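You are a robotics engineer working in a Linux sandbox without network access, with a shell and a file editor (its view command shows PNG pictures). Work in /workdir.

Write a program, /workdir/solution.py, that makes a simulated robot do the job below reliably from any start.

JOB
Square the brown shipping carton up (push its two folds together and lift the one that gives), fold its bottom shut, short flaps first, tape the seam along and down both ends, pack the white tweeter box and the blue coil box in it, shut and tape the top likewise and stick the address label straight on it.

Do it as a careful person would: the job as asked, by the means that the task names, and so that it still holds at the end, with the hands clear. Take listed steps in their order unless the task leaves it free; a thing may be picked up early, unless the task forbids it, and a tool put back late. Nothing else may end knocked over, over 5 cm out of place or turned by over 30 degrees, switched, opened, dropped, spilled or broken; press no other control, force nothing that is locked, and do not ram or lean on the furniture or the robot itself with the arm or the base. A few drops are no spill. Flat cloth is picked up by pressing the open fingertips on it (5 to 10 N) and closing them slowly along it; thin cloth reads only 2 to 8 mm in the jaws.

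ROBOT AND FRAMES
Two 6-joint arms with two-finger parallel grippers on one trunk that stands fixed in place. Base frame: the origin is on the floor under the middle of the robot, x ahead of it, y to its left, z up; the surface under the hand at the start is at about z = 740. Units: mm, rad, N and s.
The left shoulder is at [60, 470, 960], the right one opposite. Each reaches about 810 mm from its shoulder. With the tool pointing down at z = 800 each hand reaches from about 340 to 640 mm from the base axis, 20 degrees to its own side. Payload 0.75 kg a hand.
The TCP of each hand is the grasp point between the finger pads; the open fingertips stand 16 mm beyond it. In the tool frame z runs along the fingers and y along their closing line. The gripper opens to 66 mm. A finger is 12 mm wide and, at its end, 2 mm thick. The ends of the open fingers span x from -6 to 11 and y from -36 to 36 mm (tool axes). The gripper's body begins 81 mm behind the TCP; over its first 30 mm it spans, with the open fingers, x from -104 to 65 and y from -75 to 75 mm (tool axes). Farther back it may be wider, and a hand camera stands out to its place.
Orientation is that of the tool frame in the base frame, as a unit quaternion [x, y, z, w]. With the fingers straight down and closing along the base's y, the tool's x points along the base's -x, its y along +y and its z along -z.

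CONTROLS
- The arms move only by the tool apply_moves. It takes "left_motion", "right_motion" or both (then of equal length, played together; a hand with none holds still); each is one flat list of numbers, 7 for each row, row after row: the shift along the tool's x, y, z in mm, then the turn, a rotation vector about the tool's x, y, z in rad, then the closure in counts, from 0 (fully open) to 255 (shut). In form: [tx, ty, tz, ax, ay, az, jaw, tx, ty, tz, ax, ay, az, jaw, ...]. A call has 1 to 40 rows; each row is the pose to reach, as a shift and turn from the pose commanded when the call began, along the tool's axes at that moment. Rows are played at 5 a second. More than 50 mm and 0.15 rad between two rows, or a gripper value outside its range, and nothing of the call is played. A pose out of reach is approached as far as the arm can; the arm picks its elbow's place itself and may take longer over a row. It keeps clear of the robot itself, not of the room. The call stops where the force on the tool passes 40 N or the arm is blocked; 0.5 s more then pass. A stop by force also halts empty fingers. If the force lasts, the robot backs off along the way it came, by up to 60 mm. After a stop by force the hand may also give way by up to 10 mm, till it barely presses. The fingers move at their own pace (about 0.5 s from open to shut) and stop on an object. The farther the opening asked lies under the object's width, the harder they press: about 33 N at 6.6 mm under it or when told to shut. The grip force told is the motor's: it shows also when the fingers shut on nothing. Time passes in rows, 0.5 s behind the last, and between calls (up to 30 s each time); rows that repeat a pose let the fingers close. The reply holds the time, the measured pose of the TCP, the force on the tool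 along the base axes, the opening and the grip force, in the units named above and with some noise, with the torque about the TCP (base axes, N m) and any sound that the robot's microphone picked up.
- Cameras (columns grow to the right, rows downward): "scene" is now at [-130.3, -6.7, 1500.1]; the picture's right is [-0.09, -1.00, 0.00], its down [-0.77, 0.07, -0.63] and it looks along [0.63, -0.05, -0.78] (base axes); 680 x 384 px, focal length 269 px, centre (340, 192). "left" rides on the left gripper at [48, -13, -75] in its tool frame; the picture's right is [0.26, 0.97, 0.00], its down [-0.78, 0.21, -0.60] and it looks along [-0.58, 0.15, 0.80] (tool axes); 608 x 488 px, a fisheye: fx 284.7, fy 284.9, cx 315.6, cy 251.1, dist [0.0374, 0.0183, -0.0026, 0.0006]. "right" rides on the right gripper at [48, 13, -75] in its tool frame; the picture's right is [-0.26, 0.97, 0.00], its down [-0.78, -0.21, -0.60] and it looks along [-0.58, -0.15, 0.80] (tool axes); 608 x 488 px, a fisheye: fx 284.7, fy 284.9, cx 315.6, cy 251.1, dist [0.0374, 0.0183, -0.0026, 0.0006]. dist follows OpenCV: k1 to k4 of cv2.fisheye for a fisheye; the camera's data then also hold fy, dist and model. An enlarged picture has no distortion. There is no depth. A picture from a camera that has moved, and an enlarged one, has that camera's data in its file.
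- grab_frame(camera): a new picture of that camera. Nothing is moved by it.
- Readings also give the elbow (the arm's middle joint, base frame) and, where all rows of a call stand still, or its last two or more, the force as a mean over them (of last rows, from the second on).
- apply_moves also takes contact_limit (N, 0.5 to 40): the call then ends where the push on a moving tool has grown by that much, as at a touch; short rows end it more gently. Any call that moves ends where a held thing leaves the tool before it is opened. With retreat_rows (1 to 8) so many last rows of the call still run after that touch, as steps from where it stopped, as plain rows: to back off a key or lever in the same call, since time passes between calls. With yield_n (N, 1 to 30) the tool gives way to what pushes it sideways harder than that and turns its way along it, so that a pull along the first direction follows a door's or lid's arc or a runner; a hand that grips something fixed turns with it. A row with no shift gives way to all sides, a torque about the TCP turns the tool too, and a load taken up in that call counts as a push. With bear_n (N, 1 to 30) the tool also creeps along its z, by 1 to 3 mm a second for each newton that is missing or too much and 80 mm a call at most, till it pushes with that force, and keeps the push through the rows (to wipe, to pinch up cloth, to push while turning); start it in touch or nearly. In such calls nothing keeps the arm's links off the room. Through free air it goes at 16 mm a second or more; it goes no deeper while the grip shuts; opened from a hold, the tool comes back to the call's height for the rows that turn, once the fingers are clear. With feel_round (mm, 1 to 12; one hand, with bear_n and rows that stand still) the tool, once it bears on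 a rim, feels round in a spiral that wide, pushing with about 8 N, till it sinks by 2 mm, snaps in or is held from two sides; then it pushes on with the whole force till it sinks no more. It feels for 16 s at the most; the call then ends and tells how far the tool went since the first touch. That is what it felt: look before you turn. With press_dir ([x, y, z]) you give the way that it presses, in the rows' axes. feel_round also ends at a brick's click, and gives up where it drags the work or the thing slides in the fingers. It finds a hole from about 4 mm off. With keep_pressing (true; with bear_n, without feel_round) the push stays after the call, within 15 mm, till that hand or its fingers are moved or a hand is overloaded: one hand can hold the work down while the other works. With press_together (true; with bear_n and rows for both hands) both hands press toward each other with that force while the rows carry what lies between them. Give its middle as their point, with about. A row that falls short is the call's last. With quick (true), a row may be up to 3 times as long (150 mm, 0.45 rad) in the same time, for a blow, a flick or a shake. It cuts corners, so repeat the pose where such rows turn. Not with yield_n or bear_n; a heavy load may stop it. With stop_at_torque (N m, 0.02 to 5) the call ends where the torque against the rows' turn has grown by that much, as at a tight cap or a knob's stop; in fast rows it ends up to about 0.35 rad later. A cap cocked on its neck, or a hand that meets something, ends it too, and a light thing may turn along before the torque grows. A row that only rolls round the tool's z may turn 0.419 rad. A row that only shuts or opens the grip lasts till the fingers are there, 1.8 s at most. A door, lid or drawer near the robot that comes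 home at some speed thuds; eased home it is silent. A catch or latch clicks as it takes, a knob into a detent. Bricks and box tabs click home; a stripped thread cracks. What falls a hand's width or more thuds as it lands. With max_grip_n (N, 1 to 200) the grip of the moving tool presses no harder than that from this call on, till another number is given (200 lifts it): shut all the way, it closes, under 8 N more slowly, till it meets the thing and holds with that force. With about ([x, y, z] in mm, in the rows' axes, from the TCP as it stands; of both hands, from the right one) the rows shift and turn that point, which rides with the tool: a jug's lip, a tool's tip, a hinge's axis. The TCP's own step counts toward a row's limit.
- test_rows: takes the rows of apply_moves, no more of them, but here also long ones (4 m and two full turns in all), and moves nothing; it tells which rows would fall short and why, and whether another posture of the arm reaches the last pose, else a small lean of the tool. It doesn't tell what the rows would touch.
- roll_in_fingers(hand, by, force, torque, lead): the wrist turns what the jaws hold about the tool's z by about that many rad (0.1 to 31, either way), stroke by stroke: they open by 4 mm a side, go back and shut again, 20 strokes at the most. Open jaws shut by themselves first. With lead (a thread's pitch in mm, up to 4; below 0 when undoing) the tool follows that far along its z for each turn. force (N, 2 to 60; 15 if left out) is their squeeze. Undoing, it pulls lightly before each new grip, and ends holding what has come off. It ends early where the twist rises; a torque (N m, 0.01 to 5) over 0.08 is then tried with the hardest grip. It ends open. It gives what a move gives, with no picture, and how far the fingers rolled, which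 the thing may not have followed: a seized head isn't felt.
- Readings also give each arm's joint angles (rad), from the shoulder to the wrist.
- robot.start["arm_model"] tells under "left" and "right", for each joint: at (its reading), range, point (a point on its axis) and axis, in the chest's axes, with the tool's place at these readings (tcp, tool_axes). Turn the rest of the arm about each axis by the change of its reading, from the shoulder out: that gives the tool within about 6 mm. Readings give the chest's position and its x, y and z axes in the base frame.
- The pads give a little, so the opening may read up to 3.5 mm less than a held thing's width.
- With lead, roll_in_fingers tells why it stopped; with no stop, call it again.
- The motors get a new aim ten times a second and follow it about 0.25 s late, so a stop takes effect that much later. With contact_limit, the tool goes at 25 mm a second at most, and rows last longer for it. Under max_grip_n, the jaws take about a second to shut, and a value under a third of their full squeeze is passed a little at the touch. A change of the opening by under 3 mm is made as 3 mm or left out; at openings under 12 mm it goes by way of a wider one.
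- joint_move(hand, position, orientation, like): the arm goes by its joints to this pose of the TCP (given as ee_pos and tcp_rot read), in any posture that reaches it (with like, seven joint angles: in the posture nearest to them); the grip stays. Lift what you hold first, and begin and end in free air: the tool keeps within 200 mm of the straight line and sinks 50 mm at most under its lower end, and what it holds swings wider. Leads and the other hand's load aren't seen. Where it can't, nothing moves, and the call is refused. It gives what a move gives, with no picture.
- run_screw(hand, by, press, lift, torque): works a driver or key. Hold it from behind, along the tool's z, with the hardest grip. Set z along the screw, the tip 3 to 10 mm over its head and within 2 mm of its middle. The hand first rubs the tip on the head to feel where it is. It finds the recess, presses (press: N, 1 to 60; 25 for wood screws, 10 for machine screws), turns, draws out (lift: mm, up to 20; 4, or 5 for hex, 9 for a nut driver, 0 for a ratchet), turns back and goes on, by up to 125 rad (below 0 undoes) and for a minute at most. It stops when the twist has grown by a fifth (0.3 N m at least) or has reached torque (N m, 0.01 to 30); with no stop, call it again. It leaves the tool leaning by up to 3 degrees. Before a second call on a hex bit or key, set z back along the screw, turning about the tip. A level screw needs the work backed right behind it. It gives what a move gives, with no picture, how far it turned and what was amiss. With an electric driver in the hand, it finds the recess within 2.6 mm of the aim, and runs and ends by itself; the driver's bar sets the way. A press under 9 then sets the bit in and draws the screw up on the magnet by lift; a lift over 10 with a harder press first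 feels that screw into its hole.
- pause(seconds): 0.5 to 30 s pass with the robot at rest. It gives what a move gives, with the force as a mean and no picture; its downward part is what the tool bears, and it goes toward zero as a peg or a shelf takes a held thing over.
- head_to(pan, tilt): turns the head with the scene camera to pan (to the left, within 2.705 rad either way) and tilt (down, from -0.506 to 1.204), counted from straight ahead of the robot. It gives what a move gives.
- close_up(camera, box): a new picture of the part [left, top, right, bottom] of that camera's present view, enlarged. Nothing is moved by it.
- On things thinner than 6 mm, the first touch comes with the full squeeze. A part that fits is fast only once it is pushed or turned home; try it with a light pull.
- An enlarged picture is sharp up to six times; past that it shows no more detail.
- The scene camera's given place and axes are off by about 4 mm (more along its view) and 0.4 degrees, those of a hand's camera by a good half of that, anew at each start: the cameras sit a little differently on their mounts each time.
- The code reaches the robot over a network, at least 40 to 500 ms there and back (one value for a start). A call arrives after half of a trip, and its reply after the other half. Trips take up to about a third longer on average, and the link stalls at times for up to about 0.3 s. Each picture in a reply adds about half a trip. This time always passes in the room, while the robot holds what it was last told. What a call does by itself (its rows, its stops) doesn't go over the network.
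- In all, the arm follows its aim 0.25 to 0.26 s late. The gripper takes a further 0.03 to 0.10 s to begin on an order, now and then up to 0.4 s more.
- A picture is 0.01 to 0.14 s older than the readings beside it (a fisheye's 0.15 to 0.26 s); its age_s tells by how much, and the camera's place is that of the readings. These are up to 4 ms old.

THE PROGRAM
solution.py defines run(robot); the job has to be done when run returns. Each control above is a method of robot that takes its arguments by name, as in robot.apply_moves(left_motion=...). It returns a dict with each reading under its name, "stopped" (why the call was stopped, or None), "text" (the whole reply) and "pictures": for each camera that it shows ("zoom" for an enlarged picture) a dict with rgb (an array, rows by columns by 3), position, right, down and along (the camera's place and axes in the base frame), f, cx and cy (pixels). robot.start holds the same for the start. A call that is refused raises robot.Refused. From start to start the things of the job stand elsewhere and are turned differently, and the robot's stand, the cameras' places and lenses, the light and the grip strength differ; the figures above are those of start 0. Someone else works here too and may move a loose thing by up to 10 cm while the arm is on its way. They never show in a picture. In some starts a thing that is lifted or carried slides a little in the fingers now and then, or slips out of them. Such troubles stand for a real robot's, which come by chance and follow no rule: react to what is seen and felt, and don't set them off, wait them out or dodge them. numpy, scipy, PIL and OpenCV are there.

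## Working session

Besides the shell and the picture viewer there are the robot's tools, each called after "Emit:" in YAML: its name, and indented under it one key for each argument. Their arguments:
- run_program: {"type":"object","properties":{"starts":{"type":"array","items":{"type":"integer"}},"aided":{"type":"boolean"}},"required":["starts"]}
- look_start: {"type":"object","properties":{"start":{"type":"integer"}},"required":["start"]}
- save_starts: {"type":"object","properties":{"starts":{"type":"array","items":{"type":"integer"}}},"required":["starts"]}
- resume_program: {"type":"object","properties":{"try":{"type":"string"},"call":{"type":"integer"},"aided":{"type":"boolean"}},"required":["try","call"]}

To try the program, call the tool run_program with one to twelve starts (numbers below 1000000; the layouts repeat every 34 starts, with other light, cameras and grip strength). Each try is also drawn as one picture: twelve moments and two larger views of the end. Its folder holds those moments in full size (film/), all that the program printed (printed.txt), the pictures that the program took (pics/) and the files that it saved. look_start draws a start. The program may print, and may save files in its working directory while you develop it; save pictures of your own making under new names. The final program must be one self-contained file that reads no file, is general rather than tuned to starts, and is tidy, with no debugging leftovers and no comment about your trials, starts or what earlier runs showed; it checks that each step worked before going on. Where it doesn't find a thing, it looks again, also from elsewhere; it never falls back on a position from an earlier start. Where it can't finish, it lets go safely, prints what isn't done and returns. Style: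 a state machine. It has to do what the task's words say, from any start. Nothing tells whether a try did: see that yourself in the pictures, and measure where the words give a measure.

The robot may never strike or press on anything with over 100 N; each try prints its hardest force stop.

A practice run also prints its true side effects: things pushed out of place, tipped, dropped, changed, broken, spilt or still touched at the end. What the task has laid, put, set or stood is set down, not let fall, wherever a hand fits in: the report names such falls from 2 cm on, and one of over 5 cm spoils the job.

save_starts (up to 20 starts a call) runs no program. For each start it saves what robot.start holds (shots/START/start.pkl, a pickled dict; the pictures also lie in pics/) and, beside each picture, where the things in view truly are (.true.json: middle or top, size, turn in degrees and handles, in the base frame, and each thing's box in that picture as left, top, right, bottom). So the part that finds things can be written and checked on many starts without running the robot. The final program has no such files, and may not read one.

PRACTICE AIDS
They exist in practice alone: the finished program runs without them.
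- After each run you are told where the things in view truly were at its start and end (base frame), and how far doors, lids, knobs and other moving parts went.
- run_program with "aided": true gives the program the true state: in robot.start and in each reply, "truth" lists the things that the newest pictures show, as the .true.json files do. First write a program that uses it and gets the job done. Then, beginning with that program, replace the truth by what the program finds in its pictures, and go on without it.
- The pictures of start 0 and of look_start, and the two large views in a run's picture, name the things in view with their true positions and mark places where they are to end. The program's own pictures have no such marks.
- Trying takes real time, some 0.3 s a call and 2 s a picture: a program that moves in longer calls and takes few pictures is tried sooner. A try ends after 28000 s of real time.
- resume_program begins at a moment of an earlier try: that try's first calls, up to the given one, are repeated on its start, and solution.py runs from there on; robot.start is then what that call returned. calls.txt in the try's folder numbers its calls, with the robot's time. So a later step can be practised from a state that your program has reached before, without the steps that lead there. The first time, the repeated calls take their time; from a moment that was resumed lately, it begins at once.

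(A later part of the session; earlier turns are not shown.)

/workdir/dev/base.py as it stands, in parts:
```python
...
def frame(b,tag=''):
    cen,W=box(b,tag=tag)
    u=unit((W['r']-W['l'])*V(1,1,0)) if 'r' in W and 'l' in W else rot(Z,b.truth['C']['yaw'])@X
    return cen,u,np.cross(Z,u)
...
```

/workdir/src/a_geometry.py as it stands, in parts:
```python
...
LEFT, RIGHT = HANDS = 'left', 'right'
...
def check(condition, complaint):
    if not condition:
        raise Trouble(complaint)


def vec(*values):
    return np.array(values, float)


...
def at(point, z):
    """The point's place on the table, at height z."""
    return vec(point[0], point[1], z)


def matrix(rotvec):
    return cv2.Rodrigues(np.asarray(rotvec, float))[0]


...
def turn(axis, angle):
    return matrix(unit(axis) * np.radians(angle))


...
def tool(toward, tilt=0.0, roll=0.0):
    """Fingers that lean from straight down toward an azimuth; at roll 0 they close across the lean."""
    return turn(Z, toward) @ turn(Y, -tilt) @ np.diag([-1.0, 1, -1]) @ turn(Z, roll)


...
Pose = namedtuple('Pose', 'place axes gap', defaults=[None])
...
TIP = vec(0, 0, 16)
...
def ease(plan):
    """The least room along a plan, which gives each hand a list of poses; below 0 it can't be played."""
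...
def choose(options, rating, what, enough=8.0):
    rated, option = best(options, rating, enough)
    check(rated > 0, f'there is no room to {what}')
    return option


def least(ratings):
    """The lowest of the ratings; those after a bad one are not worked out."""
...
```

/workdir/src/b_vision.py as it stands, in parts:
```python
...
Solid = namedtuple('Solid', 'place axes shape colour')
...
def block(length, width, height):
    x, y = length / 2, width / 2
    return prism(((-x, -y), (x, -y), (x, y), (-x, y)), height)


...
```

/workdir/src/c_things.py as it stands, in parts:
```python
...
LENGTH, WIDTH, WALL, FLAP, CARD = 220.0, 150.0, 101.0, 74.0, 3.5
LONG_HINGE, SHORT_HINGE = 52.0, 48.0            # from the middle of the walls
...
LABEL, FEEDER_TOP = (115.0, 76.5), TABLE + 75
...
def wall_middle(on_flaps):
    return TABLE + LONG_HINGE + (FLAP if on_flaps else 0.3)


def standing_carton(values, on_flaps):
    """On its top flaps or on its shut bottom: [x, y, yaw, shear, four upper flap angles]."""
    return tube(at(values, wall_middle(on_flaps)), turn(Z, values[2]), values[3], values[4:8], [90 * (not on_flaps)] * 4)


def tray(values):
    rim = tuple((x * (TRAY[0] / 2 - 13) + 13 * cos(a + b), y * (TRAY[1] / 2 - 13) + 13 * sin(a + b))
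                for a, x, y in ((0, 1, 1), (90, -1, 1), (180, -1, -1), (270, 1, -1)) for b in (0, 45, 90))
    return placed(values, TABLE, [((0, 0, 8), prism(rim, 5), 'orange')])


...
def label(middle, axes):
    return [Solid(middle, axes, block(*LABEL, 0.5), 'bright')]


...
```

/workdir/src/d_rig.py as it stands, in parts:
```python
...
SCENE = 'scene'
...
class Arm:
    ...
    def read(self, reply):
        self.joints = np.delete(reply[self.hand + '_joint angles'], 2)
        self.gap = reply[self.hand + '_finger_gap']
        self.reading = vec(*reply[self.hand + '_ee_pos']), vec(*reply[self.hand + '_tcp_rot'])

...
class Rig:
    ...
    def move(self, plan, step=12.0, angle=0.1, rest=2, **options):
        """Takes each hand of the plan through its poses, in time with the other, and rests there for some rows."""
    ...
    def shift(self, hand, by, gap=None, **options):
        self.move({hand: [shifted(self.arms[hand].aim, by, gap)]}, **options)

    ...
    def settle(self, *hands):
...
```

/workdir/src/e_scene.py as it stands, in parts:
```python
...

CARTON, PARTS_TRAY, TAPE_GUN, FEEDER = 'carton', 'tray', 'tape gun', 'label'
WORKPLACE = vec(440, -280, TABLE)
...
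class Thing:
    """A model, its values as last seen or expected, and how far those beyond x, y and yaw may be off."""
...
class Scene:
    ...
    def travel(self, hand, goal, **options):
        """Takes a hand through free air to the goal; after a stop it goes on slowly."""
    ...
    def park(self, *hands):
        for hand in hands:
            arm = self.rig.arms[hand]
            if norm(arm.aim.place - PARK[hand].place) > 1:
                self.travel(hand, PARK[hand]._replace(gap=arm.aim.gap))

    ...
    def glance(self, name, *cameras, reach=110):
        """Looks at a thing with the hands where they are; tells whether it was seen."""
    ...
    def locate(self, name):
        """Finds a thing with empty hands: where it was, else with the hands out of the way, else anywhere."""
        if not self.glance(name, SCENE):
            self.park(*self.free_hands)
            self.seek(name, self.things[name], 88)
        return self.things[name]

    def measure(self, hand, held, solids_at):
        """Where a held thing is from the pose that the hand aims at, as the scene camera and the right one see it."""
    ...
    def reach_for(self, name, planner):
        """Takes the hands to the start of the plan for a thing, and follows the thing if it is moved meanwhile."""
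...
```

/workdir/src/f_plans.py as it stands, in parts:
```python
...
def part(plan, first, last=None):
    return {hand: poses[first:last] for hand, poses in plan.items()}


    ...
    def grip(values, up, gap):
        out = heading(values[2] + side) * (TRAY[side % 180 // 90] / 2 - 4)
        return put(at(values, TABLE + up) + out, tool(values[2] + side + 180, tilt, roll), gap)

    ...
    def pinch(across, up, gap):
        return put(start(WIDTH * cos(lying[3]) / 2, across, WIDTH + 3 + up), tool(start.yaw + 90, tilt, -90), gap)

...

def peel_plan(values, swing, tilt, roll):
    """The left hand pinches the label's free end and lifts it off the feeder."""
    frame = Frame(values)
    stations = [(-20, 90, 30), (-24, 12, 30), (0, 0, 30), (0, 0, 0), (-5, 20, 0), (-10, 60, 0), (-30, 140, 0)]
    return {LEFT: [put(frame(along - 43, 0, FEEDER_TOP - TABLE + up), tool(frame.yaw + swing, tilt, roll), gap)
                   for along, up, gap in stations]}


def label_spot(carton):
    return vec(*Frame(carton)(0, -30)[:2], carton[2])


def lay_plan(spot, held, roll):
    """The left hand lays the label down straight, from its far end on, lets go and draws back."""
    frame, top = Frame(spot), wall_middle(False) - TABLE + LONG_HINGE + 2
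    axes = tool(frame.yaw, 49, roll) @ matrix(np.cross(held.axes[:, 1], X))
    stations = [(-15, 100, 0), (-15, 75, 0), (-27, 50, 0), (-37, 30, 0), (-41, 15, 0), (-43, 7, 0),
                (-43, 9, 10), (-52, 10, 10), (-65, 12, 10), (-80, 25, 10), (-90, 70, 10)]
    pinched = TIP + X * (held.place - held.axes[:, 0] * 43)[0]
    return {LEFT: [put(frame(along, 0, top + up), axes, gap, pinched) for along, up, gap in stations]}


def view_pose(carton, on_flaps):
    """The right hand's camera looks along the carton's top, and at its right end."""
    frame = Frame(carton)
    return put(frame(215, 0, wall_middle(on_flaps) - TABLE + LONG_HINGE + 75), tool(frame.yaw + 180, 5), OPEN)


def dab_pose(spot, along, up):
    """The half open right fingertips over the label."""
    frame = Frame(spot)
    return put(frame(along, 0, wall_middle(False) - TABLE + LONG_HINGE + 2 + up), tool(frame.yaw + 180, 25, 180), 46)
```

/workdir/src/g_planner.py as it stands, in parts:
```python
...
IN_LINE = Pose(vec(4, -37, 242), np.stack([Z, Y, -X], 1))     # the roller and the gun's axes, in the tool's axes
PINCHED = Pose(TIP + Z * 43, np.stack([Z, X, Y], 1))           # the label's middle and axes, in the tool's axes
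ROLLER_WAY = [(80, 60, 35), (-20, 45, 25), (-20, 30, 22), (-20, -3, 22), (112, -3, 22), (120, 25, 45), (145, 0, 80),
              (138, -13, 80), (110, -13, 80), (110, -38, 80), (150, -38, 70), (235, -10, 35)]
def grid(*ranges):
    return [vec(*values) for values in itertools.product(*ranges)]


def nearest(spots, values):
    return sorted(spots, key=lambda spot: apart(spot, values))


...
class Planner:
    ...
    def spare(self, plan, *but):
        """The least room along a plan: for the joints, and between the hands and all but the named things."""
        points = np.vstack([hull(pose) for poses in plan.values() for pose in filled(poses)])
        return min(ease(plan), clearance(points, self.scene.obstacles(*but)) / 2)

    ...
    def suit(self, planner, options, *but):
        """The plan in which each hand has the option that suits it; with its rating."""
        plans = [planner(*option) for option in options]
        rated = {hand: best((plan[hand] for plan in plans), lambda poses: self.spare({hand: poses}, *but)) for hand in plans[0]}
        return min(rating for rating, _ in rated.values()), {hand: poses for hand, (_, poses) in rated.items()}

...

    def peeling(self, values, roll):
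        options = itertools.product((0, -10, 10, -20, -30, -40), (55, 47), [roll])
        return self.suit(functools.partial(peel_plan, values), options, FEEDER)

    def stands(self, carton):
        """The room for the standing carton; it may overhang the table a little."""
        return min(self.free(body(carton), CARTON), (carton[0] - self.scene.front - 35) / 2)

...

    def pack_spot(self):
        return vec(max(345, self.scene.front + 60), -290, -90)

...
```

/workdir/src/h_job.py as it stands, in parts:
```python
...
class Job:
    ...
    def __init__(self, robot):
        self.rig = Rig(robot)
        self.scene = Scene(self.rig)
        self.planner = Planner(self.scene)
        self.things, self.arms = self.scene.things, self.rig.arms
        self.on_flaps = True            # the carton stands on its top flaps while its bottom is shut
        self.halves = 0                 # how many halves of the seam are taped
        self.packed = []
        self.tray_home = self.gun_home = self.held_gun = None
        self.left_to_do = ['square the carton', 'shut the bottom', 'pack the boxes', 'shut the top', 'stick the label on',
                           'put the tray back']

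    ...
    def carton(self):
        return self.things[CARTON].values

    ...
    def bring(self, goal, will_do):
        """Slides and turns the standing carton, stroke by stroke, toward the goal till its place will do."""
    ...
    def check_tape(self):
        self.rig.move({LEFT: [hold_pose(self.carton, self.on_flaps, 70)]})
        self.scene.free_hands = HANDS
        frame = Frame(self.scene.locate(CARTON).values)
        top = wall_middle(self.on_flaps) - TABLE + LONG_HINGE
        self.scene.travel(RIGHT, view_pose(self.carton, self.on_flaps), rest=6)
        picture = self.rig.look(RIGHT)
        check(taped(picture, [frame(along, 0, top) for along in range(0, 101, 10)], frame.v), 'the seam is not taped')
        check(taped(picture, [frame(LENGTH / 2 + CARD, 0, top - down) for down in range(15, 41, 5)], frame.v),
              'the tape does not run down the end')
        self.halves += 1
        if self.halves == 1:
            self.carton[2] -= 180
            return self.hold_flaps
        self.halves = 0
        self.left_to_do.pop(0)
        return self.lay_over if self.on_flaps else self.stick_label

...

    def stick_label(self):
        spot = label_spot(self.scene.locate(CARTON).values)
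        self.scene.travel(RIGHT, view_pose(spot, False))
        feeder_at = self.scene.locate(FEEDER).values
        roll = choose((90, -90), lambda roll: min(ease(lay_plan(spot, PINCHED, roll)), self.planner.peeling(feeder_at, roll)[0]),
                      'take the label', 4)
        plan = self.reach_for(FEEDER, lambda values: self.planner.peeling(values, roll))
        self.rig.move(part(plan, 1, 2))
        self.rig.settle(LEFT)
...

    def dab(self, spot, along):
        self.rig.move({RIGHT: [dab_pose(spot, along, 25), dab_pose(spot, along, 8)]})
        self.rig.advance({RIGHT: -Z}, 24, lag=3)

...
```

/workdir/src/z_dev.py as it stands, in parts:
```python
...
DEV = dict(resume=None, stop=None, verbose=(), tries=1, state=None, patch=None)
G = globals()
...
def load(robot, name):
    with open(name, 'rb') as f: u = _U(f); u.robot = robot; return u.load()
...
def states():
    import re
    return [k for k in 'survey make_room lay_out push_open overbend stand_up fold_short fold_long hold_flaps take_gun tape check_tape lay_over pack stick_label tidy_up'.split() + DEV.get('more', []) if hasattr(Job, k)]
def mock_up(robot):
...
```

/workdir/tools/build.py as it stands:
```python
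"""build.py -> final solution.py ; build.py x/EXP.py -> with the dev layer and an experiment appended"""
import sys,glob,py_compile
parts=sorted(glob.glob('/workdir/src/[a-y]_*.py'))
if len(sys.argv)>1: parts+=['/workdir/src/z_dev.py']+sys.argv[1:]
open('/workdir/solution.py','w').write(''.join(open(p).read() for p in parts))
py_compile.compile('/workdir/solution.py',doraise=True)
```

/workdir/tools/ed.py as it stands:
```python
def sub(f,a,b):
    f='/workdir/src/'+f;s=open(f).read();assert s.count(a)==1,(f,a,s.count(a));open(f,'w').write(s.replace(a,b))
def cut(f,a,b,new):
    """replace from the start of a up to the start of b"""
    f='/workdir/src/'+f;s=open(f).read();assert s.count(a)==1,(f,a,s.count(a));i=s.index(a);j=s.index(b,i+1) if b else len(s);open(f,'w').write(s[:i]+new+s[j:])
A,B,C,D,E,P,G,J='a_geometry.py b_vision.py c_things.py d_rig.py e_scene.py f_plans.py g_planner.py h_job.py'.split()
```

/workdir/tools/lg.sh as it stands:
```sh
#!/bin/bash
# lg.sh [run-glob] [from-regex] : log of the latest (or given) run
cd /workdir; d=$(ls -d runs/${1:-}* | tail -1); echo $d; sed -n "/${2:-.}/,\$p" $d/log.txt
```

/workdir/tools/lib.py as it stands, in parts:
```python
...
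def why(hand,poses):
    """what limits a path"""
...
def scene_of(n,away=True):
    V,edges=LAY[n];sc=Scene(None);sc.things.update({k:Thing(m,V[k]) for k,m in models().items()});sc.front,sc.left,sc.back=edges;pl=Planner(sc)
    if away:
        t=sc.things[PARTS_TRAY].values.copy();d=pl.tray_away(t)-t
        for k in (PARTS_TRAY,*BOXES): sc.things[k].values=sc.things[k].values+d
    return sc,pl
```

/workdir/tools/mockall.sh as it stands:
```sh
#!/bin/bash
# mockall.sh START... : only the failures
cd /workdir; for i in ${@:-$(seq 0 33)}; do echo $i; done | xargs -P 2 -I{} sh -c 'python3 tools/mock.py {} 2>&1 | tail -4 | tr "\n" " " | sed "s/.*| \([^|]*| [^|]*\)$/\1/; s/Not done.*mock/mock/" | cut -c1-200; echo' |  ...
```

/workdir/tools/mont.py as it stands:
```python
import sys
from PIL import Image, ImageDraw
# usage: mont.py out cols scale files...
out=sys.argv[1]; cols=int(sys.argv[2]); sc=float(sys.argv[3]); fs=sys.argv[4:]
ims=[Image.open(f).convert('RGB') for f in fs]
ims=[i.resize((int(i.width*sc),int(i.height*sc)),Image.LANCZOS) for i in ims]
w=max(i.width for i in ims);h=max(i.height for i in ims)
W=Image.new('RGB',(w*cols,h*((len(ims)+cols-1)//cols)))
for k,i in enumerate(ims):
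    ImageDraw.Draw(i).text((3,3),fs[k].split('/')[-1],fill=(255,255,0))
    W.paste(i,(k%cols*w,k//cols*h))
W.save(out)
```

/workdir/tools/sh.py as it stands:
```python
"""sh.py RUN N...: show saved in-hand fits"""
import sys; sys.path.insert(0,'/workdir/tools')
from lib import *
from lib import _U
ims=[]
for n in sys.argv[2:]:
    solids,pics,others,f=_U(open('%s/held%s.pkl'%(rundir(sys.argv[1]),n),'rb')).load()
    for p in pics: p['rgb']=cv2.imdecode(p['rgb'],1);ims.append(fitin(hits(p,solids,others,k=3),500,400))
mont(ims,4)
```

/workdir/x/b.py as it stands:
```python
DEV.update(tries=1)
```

View /workdir/scratch/m.png

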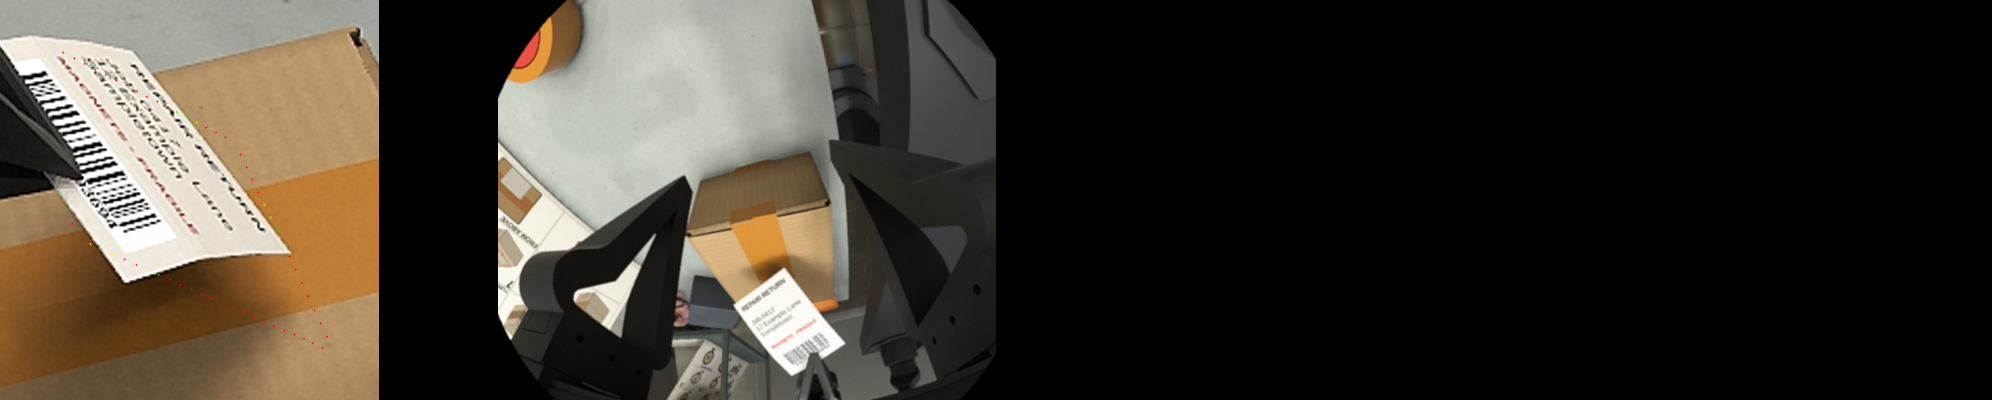

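```bash
cd /workdir; ls runs/099_start27/film; tail -28 runs/099_start27/calls.txt | cut -c1-150; python3 tools/mont.py scratch/m.png 3 1 runs/099_start27/pics/864_left.png runs/099_start27/pics/863_zoom.png runs/099_start27/pics/875_right.png
```

```text
00_1301s.png
01_1374s.png
02_1374s.png
03_1450s.png
04_1526s.png
05_1526s.png
06_1609s.png
07_1609s.png
08_1696s.png
09_1704s.png
10_1704s.png
11_1756s.png
777 1680.4 s apply_moves
778 1680.6 s close_up
779 1686.6 s apply_moves
780 1686.8 s grab_frame
781 1687.0 s close_up
782 1689.9 s apply_moves
783 1690.0 s close_up
784 1696.5 s apply_moves
785 1703.6 s apply_moves
786 1703.7 s grab_frame
787 1704.1 s close_up
788 1704.5 s close_up
789 1710.8 s apply_moves
790 1710.9 s close_up
791 1711.1 s grab_frame
792 1713.8 s apply_moves
793 1715.1 s apply_moves
794 1716.4 s apply_moves
795 1717.6 s apply_moves
796 1720.1 s apply_moves
797 1722.5 s apply_moves
798 1729.8 s apply_moves
799 1735.0 s apply_moves
800 1742.2 s apply_moves
801 1742.3 s close_up
802 1742.5 s grab_frame
803 1749.2 s apply_moves
804 1756.3 s apply_moves
```

View /workdir/scratch/m.png

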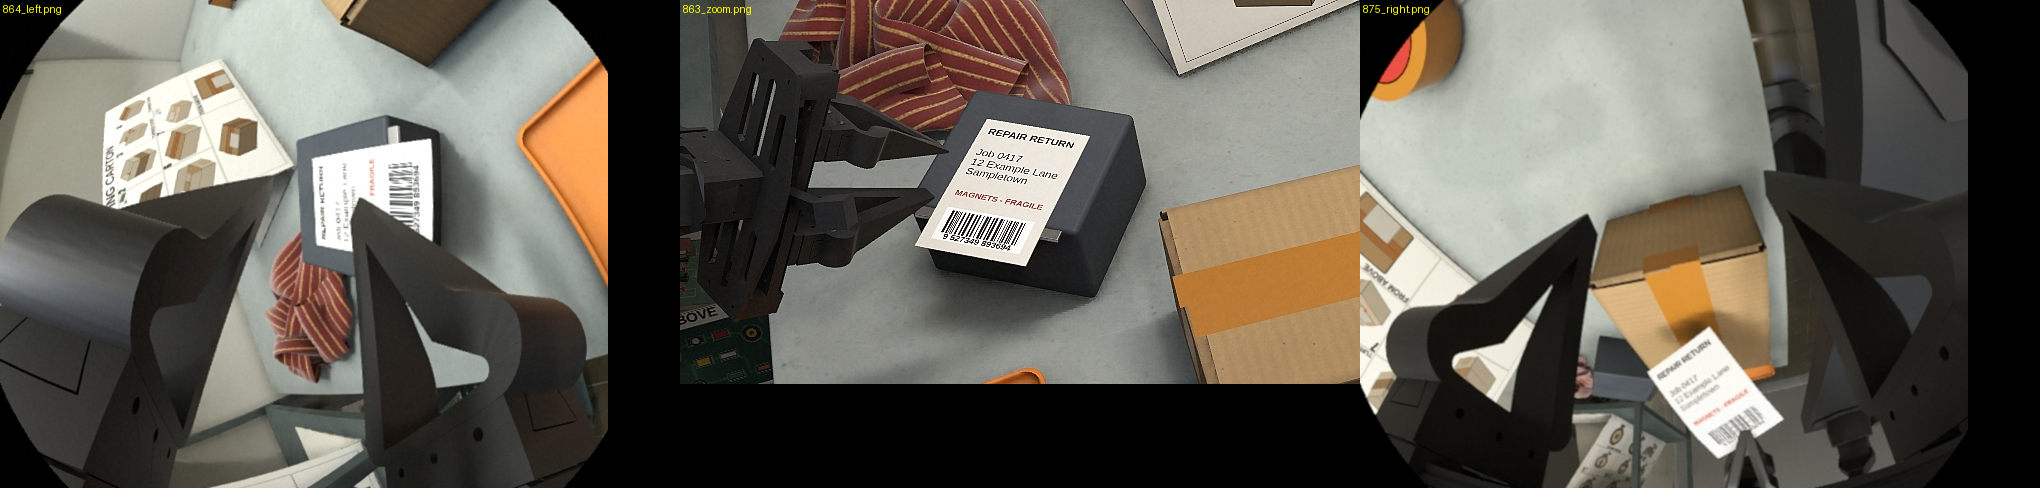

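```bash
cd /workdir; cat > scratch/t25.py <<'E'
import sys;sys.path.insert(0,'/workdir/tools')
from lib import *
for n in range(34):
    sc,pl=scene_of(n)
    f=sc.things[FEEDER].values
    s='%2d %s'%(n,f)
    for roll in (90,-90):
        for sw in (0,-10,10,-20):
            r,t=max((pl.spare(peel_plan(f,sw,t,roll),FEEDER),t) for t in (55,47,40))
            s+=' %3.0f/%d'%(r,t)
        s+=' |'
    print(s)
E
python3 scratch/t25.py; python3 - <<'E'
import pickle
s=pickle.load(open('/workdir/shots/0/start.pkl','rb'))
import numpy as np
print([np.degrees(j['range']).round() for j in s['arm_model']['left']['joints']] if 'joints' in s['arm_model']['left'] else s['arm_model']['left'])
E
```

```text
 0 [518.  11.  -8.]  13/47  12/47  13/47  12/40 |  -0/40   8/40  -3/55  13/40 |
 1 [487.  66.  -2.]  16/40  16/40  16/40  14/40 |   4/55   1/55   6/55  -2/55 |
 2 [606. -27. -13.]  10/47  13/47   5/55  13/40 |  10/47  13/47   1/47  13/40 |
 3 [473.  86.   1.]  16/40  16/40  16/40  16/40 |   5/55   5/55   9/55   2/55 |
 4 [461. -99.  10.] -96/55 -37/55 -158/55   5/55 | -96/55 -37/55 -158/55  -5/47 |
 5 [584.  92. -28.]   5/40   2/40  12/40   6/40 |   5/40   2/40  12/40   6/40 |
 6 [547.  42.   8.]  16/40  16/40  11/47  16/40 |  -5/55  -0/40  -4/55   7/40 |
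 7 [509.  70. -20.]  14/40   5/55  16/40  -2/40 |  -1/40   5/40   1/55  -2/40 |
 8 [513.  36.   2.]  12/40  12/40  12/40  12/40 |  -1/55  -3/40   0/55   5/40 |
 9 [515.  49. -15.]  18/40  12/40  18/40   4/40 |  -0/40   9/40  -0/55   4/40 |
10 [508.  36. -10.]  12/40  12/40  12/40  10/40 |  -2/55   4/40   0/55  10/40 |
11 [556. -23.   5.]   4/55  11/55 -36/55  14/40 |  -3/47   5/40 -36/55  14/40 |
12 [465.  41.   7.]  12/40  12/40  12/40  12/40 |   4/55   2/55   5/55   0/55 |
13 [490.  -5.   7.]  15/40  20/40   6/55  22/40 |  -4/55  -4/40  -4/55   2/40 |
14 [508. -14. -11.]  20/40  18/40  18/40  15/40 |   2/40  11/40  -4/40  15/40 |
15 [498.  46.  27.]   2/55  13/47 -52/55  18/40 |  -3/55  -1/55 -501/47  -2/55 |
16 [494.  20. -20.]  16/40  11/40  16/40   3/40 |   2/40  11/40  -2/55   3/40 |
17 [499.  25.   0.]  22/40  22/40  20/40  20/40 |  -1/55  -3/40   1/55   5/40 |
18 [462.   3.   2.]  16/40  16/40  16/40  16/40 |   1/55  -1/55   2/55  -1/40 |
19 [549. -25.   0.]   9/47  15/47   0/55  17/40 |   3/40  12/40  -9/47  17/40 |
20 [512. -11.   0.]  17/47  20/40  11/47  20/40 |  -3/40   3/40  -6/55  11/40 |
21 [510.  22.  16.]  11/47  16/40  -9/55  17/40 |  -4/55  -4/55 -502/55  -2/40 |
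22 [510.  32.  -3.]  12/40  12/40  12/40  12/40 |  -2/55   0/40   0/55   9/40 |
23 [527.  36.   2.]  16/40  16/40  16/40  16/40 |  -3/55  -0/40  -1/55   8/40 |
24 [568.   2.  13.]  -7/55   9/55 -68/55  14/47 | -29/47  -3/47 -68/55  11/40 |
25 [499. -25.   0.]  15/40  19/40   9/47  20/40 |  -3/40   3/40  -7/55  11/40 |
26 [519.   7.   4.]  17/40  17/47  10/47  16/40 |  -5/40   1/40  -5/55   8/40 |
27 [507.  14. -33.]   8/40   1/40  16/40   2/40 |   8/40   1/40   9/40   2/40 |
28 [502.  72.  17.]  16/40  16/40  17/40  17/47 |   4/55   2/55   4/55   0/55 |
29 [510.   5.   8.]  14/40  16/40   5/55  16/40 |  -5/55  -2/40  -5/55   4/40 |
30 [517.  -3.  -9.]  22/40  22/40  18/40  16/40 |   2/40  10/40  -4/40  16/40 |
31 [530. -18.  -8.]  16/40  16/40  13/47  16/40 |   5/40  13/40  -1/40  16/40 |
32 [515. -22. -14.]  18/40  16/40  18/40  14/40 |   7/40  15/40  -0/40  12/40 |
33 [507. -16.  -1.]  17/40  14/40  11/47  12/40 |  -2/40   4/40  -6/55  12/40 |
{'at': [1.14546, 0.78819, 0.0, 0.71698, 0.0, 1.65283, 1.14232], 'range': [[-3.05433, 3.05433], [-1.81514, 1.22173], [0.0, 0.0], [0.03491, 3.10669], [-3.05433, 3.05433], [-1.8326, 2.19911], [-3.05433, 3.05433]], 'point': [[60.0, 470.0, -48.0], [60.0, 470.0, 0.0], [60.0, 470.0, 0.0], [165.1, 238.0, 169.3], [247.4, 56.2, 182.4], [288.6, -34.7, 188.9], [287.9, -33.1, 84.2]], 'axis': [[0.0, 0.0, -1.0], [0.9109, 0.4126, 0.0], [0.0, 0.0, 0.0], [0.9109, 0.4126, 0.0], [-0.4117, 0.909, -0.0655], [0.9109, 0.4126, 0.0], [0.0068, -0.015, 0.9999]], 'slides': [False, False, False, False, False, False, False], 'tcp': [287.3, -31.7, -10.8], 'tool_axes': [[-1.0, 0.0023, 0.0061], [0.0024, 0.9999, 0.015], [-0.006, 0.015, -0.9999]]}
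```

```bash
cd /workdir/tools; python3 - <<'E'
from ed import *
sub(P,'''    axes = tool(frame.yaw, 49, roll) @ matrix(np.cross(held.axes[:, 1], X))
''','''    axes = tool(frame.yaw, 49, roll) @ turn(Y, np.degrees(np.arctan(held.axes[2, 1] / held.axes[0, 1])))
''')
sub(P,'''def label_spot(carton):''','''def pinched(swing, roll):
    """The label's middle and axes in the tool's axes, as that pinch takes it."""
    axes = turn(Y, swing * roll / 90) @ np.stack([Z, X, Y], 1)
    return Pose(TIP + axes[:, 0] * 43, axes)


def label_spot(carton):''')
sub(G,'''PINCHED = Pose(TIP + Z * 43, np.stack([Z, X, Y], 1))           # the label's middle and axes, in the tool's axes
''','')
E
cd ..; cat > scratch/t25.py <<'E'
import sys;sys.path.insert(0,'/workdir/tools')
from lib import *
for roll in (90,-90):
    p=peel_plan(vec(500,0,0),-20,90,roll)[LEFT][3];print(p.axes@pinched(-20,roll).axes[:,0])
for x,y in ((348,-190),(372,-190),(340,-220),(360,-160)):
  for yaw in (-105,-92,-80):
    s=label_spot(vec(x,y,yaw))
    print(x,y,yaw,*[why(LEFT,lay_plan(s,pinched(sw,roll),roll)[LEFT])[:8]+(' |' if sw==15 else '') for roll in (90,-90) for sw in (-25,-10,0,15)])
E
python3 scratch/t25.py
```

```text
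[ 0.8 -0.6 -0. ]
[ 0.8 -0.6 -0. ]
348 -190 -105  -5 q6hi  -6 q6lo  -2 q6lo -65 q3lo |  -0 q5lo  22 q5lo   8 q3lo -65 q3lo |
348 -190 -92  -3 q5lo   7 q5lo   5 q6lo  -4 q3lo |  -3 q5lo   7 q5lo  19 q3lo  -4 q3lo |
348 -190 -80   7 plat  -2 q5lo   7 q5lo  10 q6lo |   9 plat  -2 q5lo   7 q5lo  12 q3lo |
372 -190 -105  -7 q6lo  -4 q6lo  -3 q3lo -92 q3lo |   2 q5lo  16 q3lo  -3 q3lo -92 q3lo |
372 -190 -92  -4 q5lo   9 q6lo   6 q6lo -32 q3lo |  -4 q5lo  10 q5lo  13 q3lo -32 q3lo |
372 -190 -80  10 plat  -0 q5lo  10 q5lo   4 q3lo |  10 q5lo  -0 q5lo  10 q5lo   4 q3lo |
340 -220 -105   0 q5lo   2 q6lo -16 q3lo -104 q3l |   0 q5lo  10 q3lo -16 q3lo -104 q3l |
340 -220 -92   0 q5lo   8 q5lo   6 q3lo -46 q3lo |   0 q5lo   8 q5lo   6 q3lo -46 q3lo |
340 -220 -80   6 plat   2 q5lo   9 q5lo  -5 q3lo |   8 plat   2 q5lo   9 q5lo  -5 q3lo |
360 -160 -105  -5 q6hi  -7 q6hi  -7 q6hi -33 q3lo |   1 q5lo  22 q5lo  18 q3lo -33 q3lo |
360 -160 -92  -5 q5lo  -4 q6lo  -2 q6lo   0 q6lo |  -5 q5lo   7 q5lo  22 q5lo  10 q3lo |
360 -160 -80  10 plat  -4 q5lo   8 q5lo   4 q6lo |   4 q6hi  -4 q5lo   8 q5lo  23 q3lo |
```

```bash
cd /workdir/tools; cat ed.py; python3 - <<'E'
from ed import *
sub(P,"turn(Y, swing * roll / 90)","turn(Y, -swing * roll / 90)")
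sub(C,"return [Solid(middle, axes, block(*LABEL, 0.5), 'bright')]","""return [Solid(middle, axes, block(*LABEL, 0.5), 'white')]


def stuck_label(values):
    return label(at(values, wall_middle(False) + LONG_HINGE + 2), turn(Z, values[2]))""")
sub(G,'''    def peeling(self, values, roll):
        options = itertools.product((0, -10, 10, -20, -30, -40), (55, 47), [roll])
        return self.suit(functools.partial(peel_plan, values), options, FEEDER)
''','''    def peeling(self, values, swing, roll):
        return self.suit(functools.partial(peel_plan, values, swing, roll), [(55,), (47,), (40,)], FEEDER)
''')
sub(P,"def peel_plan(values, swing, tilt, roll):","def peel_plan(values, swing, roll, tilt):")
s=open('/workdir/src/'+G).read() if not G.startswith('/') else open(G).read()
sub(G,'''    def pack_spot(self):''','''    def label_room(self, carton, swing, roll):
        """The room to lay the label, which may have turned a little in the fingers."""
        return least(ease(lay_plan(label_spot(carton), pinched(swing + slip, roll), roll)) for slip in (-4, 4))

    def labelling(self, carton, feeder):
        """Where the carton has to stand, and the straightest pinch that takes the label there."""
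        pinches = itertools.product((0, -10, 10, -20, -30), (90, -90))
        pinches = list(itertools.islice((pinch for pinch in pinches if self.peeling(feeder, *pinch)[0] > 3), 3))
        spots = nearest(grid(range(330, 380, 15), (-160, -180, -200), (-100, -90, -80, -70)), carton)
        return choose(itertools.product([carton, *(spot for spot in spots if self.stands(spot) > 3)], pinches),
                      lambda option: self.label_room(option[0], *option[1]) + 5 * (option[0] is carton), 'stick the label on', 6)

    def pack_spot(self):''')
cut(J,"    def stick_label(self):","    def dab(self",'''    def take_label(self):
        self.scene.park(*HANDS)
        goal, self.pinch = self.planner.labelling(self.scene.locate(CARTON).values, self.scene.locate(FEEDER).values)
        self.bring(goal, lambda carton: self.planner.label_room(carton, *self.pinch) > 0)
        plan = self.reach_for(FEEDER, lambda values: self.planner.peeling(values, *self.pinch))
        self.rig.move(part(plan, 1, 2))
        self.rig.settle(LEFT)
        self.rig.move(part(plan, 2, 3), step=4)
        self.rig.grip(LEFT, 0)
        self.rig.move(part(plan, 4), step=5)
        return self.lay_label

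    def lay_label(self):
        """The left hand lays the label down as the cameras guide it; the right one holds it while the left lets go."""
        held, roll = pinched(*self.pinch), self.pinch[1]
        spot = label_spot(self.carton)
        self.scene.travel(LEFT, lay_plan(spot, held, roll)[LEFT][0])
        self.scene.travel(RIGHT, view_pose(spot, False))
        check(self.scene.glance(CARTON, SCENE, RIGHT), 'the carton is not in its place')
        spot = label_spot(self.carton)
        for _ in range(2):
            self.rig.settle(LEFT)
            held = self.scene.measure(LEFT, held, label)
            plan = lay_plan(spot, held, roll)
            self.rig.move(part(plan, 0, 1), rest=4)
        self.rig.move(part(plan, 1, 6), step=4)
        self.scene.travel(RIGHT, dab_pose(spot, 20, 70))
        self.dab(spot, 20)
        self.rig.move(part(plan, 6), step=4)
        self.scene.park(LEFT)
        self.rig.shift(RIGHT, Z * 50)
        self.things[STUCK_LABEL] = Thing(stuck_label, spot)
        return self.press_label

    def press_label(self):
        self.scene.park(RIGHT)
        check(self.scene.glance(STUCK_LABEL, SCENE, reach=40), 'the label is not on the carton')
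        spot = self.things[STUCK_LABEL].values
        self.scene.travel(RIGHT, dab_pose(spot, 48, 50))
        for along in (48, -15, -48):
            self.dab(spot, along)
            self.rig.shift(RIGHT, Z * 30)
        self.scene.park(RIGHT)
        self.scene.locate(CARTON)
        check(self.scene.glance(STUCK_LABEL, SCENE, reach=40), 'the label is not on the carton')
        if abs(self.things[STUCK_LABEL].yaw - self.carton[2]) < 5:
            self.left_to_do.pop(0)
        return self.tidy_up

''')
sub(J,"else self.stick_label","else self.take_label")
sub(J,"self.held_gun = None\n        self.left","self.held_gun = self.pinch = None\n        self.left")
sub(E,"CARTON, PARTS_TRAY, TAPE_GUN, FEEDER = 'carton', 'tray', 'tape gun', 'label'","CARTON, PARTS_TRAY, TAPE_GUN, FEEDER, STUCK_LABEL = 'carton', 'tray', 'tape gun', 'label feeder', 'label'")
sub('z_dev.py',"pack stick_label tidy_up","pack take_label lay_label press_label tidy_up")
E
cd ..; python3 - <<'E'
import pickle
L=pickle.load(open('/workdir/scratch/layouts.pkl','rb'))
for V,e in (L.values() if isinstance(L,dict) else L):
    if 'label' in V: V['label feeder']=V.pop('label')
pickle.dump(L,open('/workdir/scratch/layouts.pkl','wb'))
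E
python3 tools/build.py x/b.py; tools/mockall.sh 27 15 21 12 11 13
cat > x/a.py <<'E'
def patch(job):
    job.things[FEEDER] = job.things.pop('label')
DEV.update(resume='098_start27/m780', stop=['tidy_up2'], state='take_label', patch=patch)
E
```

```text
def sub(f,a,b):
    f='/workdir/src/'+f;s=open(f).read();assert s.count(a)==1,(f,a,s.count(a));open(f,'w').write(s.replace(a,b))
def cut(f,a,b,new):
    """replace from the start of a up to the start of b"""
    f='/workdir/src/'+f;s=open(f).read();assert s.count(a)==1,(f,a,s.count(a));i=s.index(a);j=s.index(b,i+1) if b else len(s);open(f,'w').write(s[:i]+new+s[j:])
A,B,C,D,E,P,G,J='a_geometry.py b_vision.py c_things.py d_rig.py e_scene.py f_plans.py g_planner.py h_job.py'.split()
ok27(334) ok15(346) ok21(342) ok12(357) ok11(353) ok13(331) 
```

```bash
cd /workdir/tools; python3 - <<'E'
from ed import *
sub(C,"wall_middle(False) + LONG_HINGE + 2), turn","wall_middle(False) + LONG_HINGE + CARD), turn")
sub(C,"def tray(values):",'''def shut_carton(values):
    return standing_carton([*values, 90, 90, 90, 90, 90], False)


def tray(values):''')
sub(J,'''        self.scene.park(*HANDS)
        goal, self.pinch''','''        self.scene.park(*HANDS)
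        self.things[CARTON] = Thing(shut_carton, self.carton[:3])
        goal, self.pinch''')
E
cd ..; python3 tools/build.py x/b.py; tools/mockall.sh 27; python3 tools/build.py x/a.py
```

```text
ok27(334) 
```

Emit:
resume_program:
  try: "098_start27"
  call: 780
  aided: true

```text
start 27: the program ran to its end; ended at 1838 s after 66 calls; force stops 0; side effects: none; picture: runs/100_start27/film.png
truly, at the start (base frame, mm): brown shipping carton middle [383.0, -249.0, 742.0], turned -73.0 degrees; white tweeter box middle [339.0, 22.0, 769.0], turned 93.0 degrees; brown shipping carton inside top [340.0, -262.0, 818.0], turned -73.0 degrees; blue coil box middle [330.0, 111.0, 765.0], turned 97.0 degrees; address label middle [507.0, 14.0, 815.0], turned -123.0 degrees; orange parts tray middle [335.0, 66.0, 746.0], turned 95.0 degrees; label feeder middle [529.0, -1.0, 777.0], turned -123.0 degrees; brown shipping carton back wall middle [427.0, -392.0, 751.0], turned to 178.0 degrees (shut 90.0, open 0.0); brown shipping carton back top flap middle [512.0, -365.0, 751.0], turned to 0.0 degrees (shut 90.0, open 0.0); brown shipping carton back bottom flap middle [343.0, -418.0, 751.0], turned to 0.0 degrees (shut 90.0, open 0.0); brown shipping carton left top flap middle [453.0, -190.0, 748.0], turned to 0.0 degrees (shut 90.0, open 0.0); brown shipping carton left wall middle [372.0, -215.0, 748.0], turned to 2.0 degrees (shut 90.0, open 0.0); brown shipping carton front top flap middle [467.0, -222.0, 742.0], turned to 0.0 degrees (shut 90.0, open 0.0); brown shipping carton front bottom flap middle [298.0, -275.0, 742.0], turned to 0.0 degrees (shut 90.0, open 0.0); red tape gun middle [460.0, -595.0, 769.0], turned 10.0 degrees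; brown shipping carton left bottom flap middle [291.0, -241.0, 748.0], turned to 0.0 degrees (shut 90.0, open 0.0)
truly, at the end (base frame, mm): brown shipping carton middle [422.0, -184.0, 792.0], turned -93.0 degrees; address label middle [308.0, -181.0, 845.0], turned -178.0 degrees; orange parts tray middle [331.0, 111.0, 746.0], turned 95.0 degrees; red tape gun middle [468.0, -587.0, 769.0], turned 10.0 degrees; brown shipping carton left wall middle [351.0, -71.0, 792.0], turned to 88.3 degrees (shut 90.0, open 0.0); brown shipping carton left top flap middle [350.0, -109.0, 839.0], turned to 90.0 degrees (shut 90.0, open 0.0); lid middle [-130.0, -730.0, 973.0], turned 90.0 degrees
truly, parts that move: brown shipping carton back wall turns from 90 (shut) to 0 (open) degrees: 178 at the start, 91.7 to 178 on the way, 91.7 at the end; brown shipping carton back top flap turns from 90 (shut) to 0 (open) degrees: 0 at the start, 0 to 90.3 on the way, 90.3 at the end; brown shipping carton back bottom flap turns from 90 (shut) to 0 (open) degrees: 0 at the start, 0 to 0 on the way, 0 at the end; brown shipping carton left top flap turns from 90 (shut) to 0 (open) degrees: 0 at the start, 0 to 90 on the way, 90 at the end; brown shipping carton left wall turns from 90 (shut) to 0 (open) degrees: 2 at the start, 2 to 88.3 on the way, 88.3 at the end; brown shipping carton front top flap turns from 90 (shut) to 0 (open) degrees: 0 at the start, 0 to 90.2 on the way, 90.1 at the end; brown shipping carton front bottom flap turns from 90 (shut) to 0 (open) degrees: 0 at the start, 0 to 0 on the way, 0 at the end; brown shipping carton left bottom flap turns from 90 (shut) to 0 (open) degrees: 0 at the start, 0 to 0 on the way, 0 at the end
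take_label2 780 | lay_label2 795 | press_label2 818 | tidy_up2 846 | calls 846
```

```bash
cd /workdir; tools/lg.sh; d=$(ls -d runs/* | tail -1); python3 tools/sh.py $(basename $d) $(ls $d/held* | sed 's/.*held\([0-9]*\).*/\1/')
```

```text
runs/100_start27
STATE take_label2 780 t=0
  m 781 l 241,228,1023 lag 1,-2,-1 g48 F8,-11,4
  m 782 r 301,-741,1041 lag 1,-1,-3 g66 F-8,8,-6
  see 783 carton 350,-186,-93 0.80/92 bt=90 bw=92 ft=90 lt=90 lw=88 rt=90 rw=88 C 422,-187,792 y-93 t90
  see 784 label  512,17,-32 1.00/46 
  see 785 carton 350,-186,-93 0.79/92 lt=90 lw=88 C 422,-187,792 y-93 t90
  see 786 label  512,17,-32 1.00/46 
  m 787 l 459,51,903 lag 0,1,-2 g30 F-6,7,2
  see 789 label  512,17,-33 0.99/72 
  m 790 l 459,52,830 lag 4,-0,3 g30 F3,-3,6
  m 791 l 457,53,828 lag 2,1,0 g30 F2,-4,4
  m 792 l 455,54,826 lag -0,1,-1 g30 F2,-2,4
  m 793 l 475,39,815 lag -1,-1,0 g30 F-10,12,4
  m 794 l 483,35,832 lag 7,-5,17 g0 F-2,2,11
  m 795 l 450,57,951 lag -0,1,-4 g0 F1,1,-9
STATE lay_label2 795 t=1725
  m 796 l 320,-169,946 lag -1,0,-0 g0 F-12,21,-0
  m 797 r 310,-400,920 lag -0,-1,1 g66 F8,1,1
  see 799 carton 347,-183,-90 0.72/84 bt=90 bw=92 ft=90 lt=90 lw=88 rt=90 rw=88 C 422,-187,792 y-93 t90
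  label 801 0.78/28 in 2,-5,57 at 322,-197,915 lean 40 side -1 az -3.9 T [312.0, -199.0, 912.0] 177.0 52
  m 802 l 314,-169,937 lag 0,-2,-9 g0 F14,-23,-2
  m 803 l 313,-168,943 lag -0,-0,-3 g0 F3,-5,-7
  m 804 l 313,-168,947 lag -0,0,1 g0 F14,-26,-0
  label 806 0.83/29 in 2,-4,55 at 317,-195,918 lean 40 side -1 az -1.0 T [307.0, -197.0, 913.0] -179.0 52
  m 807 l 311,-168,947 lag -1,0,1 g0 F14,-24,-1
  m 808 l 311,-144,861 lag -1,-3,8 g0 F3,-2,10
  m 809 r 318,-203,918 lag 1,-0,1 g46 F-10,-9,0
  m 810 r 316,-202,856 lag -1,0,2 g46 F3,2,8
  adv 815 15.0 r 316,-201,847 lag -0,1,8
  m 816 l 310,-92,915 lag -2,1,-1 g10 F4,-8,-7
  m 817 l 240,230,1024 lag 0,-0,0 g10 F8,-12,3
  m 818 r 316,-203,889 lag -1,-0,-1 g46 F-1,-0,-11
STATE press_label2 818 t=1782
  m 819 r 300,-740,1041 lag 0,0,-3 g46 F0,0,-8
  see 820 label 311,-181,-88 1.00/35 
  m 821 r 311,-229,898 lag -1,0,1 g46 F12,5,-0
  m 822 r 312,-228,856 lag -0,0,2 g46 F2,-0,8
  adv 827 15.0 r 313,-227,847 lag 1,2,8
  m 828 r 312,-229,869 lag 0,-0,0 g46 F-1,-1,-12
  m 829 r 310,-166,856 lag -0,0,1 g46 F5,1,6
  adv 834 15.0 r 311,-165,847 lag 1,1,8
  m 835 r 311,-167,869 lag 0,-0,-1 g46 F-2,-1,-11
  m 836 r 309,-134,856 lag 0,-1,1 g46 F3,2,6
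  adv 841 15.0 r 310,-132,847 lag 0,1,8
  m 842 r 309,-134,869 lag -0,-1,-0 g46 F-0,-1,-10
  m 844 r 299,-740,1041 lag -1,-0,-3 g46 F1,-0,-8
  see 845 carton 351,-183,-93 0.80/93 bt=90 bw=92 ft=90 lt=90 lw=88 rt=90 rw=88 C 422,-184,792 y-93 t90
  see 846 label 311,-178,-88 1.00/44 
STATE tidy_up2 846 t=0
```

View /workdir/scratch/m.png

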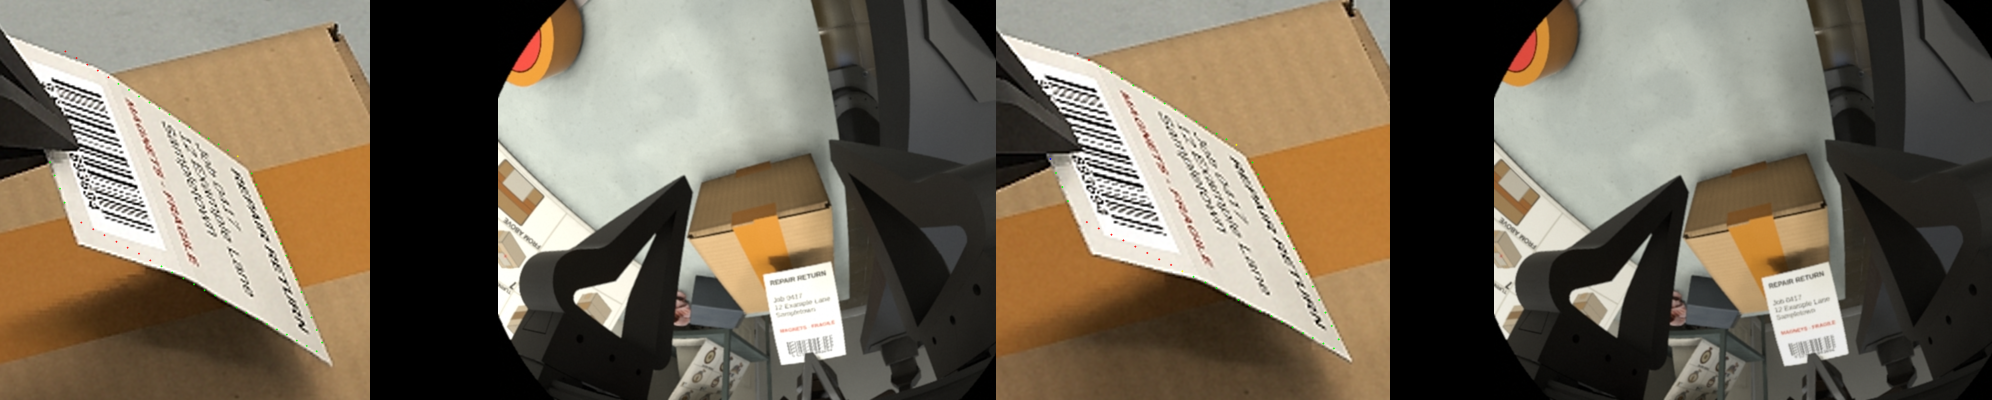

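```bash
cd /workdir; cat tools/sf.py; python3 tools/sf.py 100 799 845
```

```text
"""sf.py RUN N[w].. : show saved fits (w = wire frame)"""
from lib import *
ims=[]
for n in sys.argv[2:]:
    thing,pics,others,f=loadfit(sys.argv[1],n.rstrip('w'))
    for p in pics: ims.append(fitin(wire(p,thing.model(f.values)) if n.endswith('w') else hits(p,thing.model(f.values),others),660,420))
mont(ims,2 if len(ims)<5 else 3,1 if len(ims)<5 else 0.75)
```

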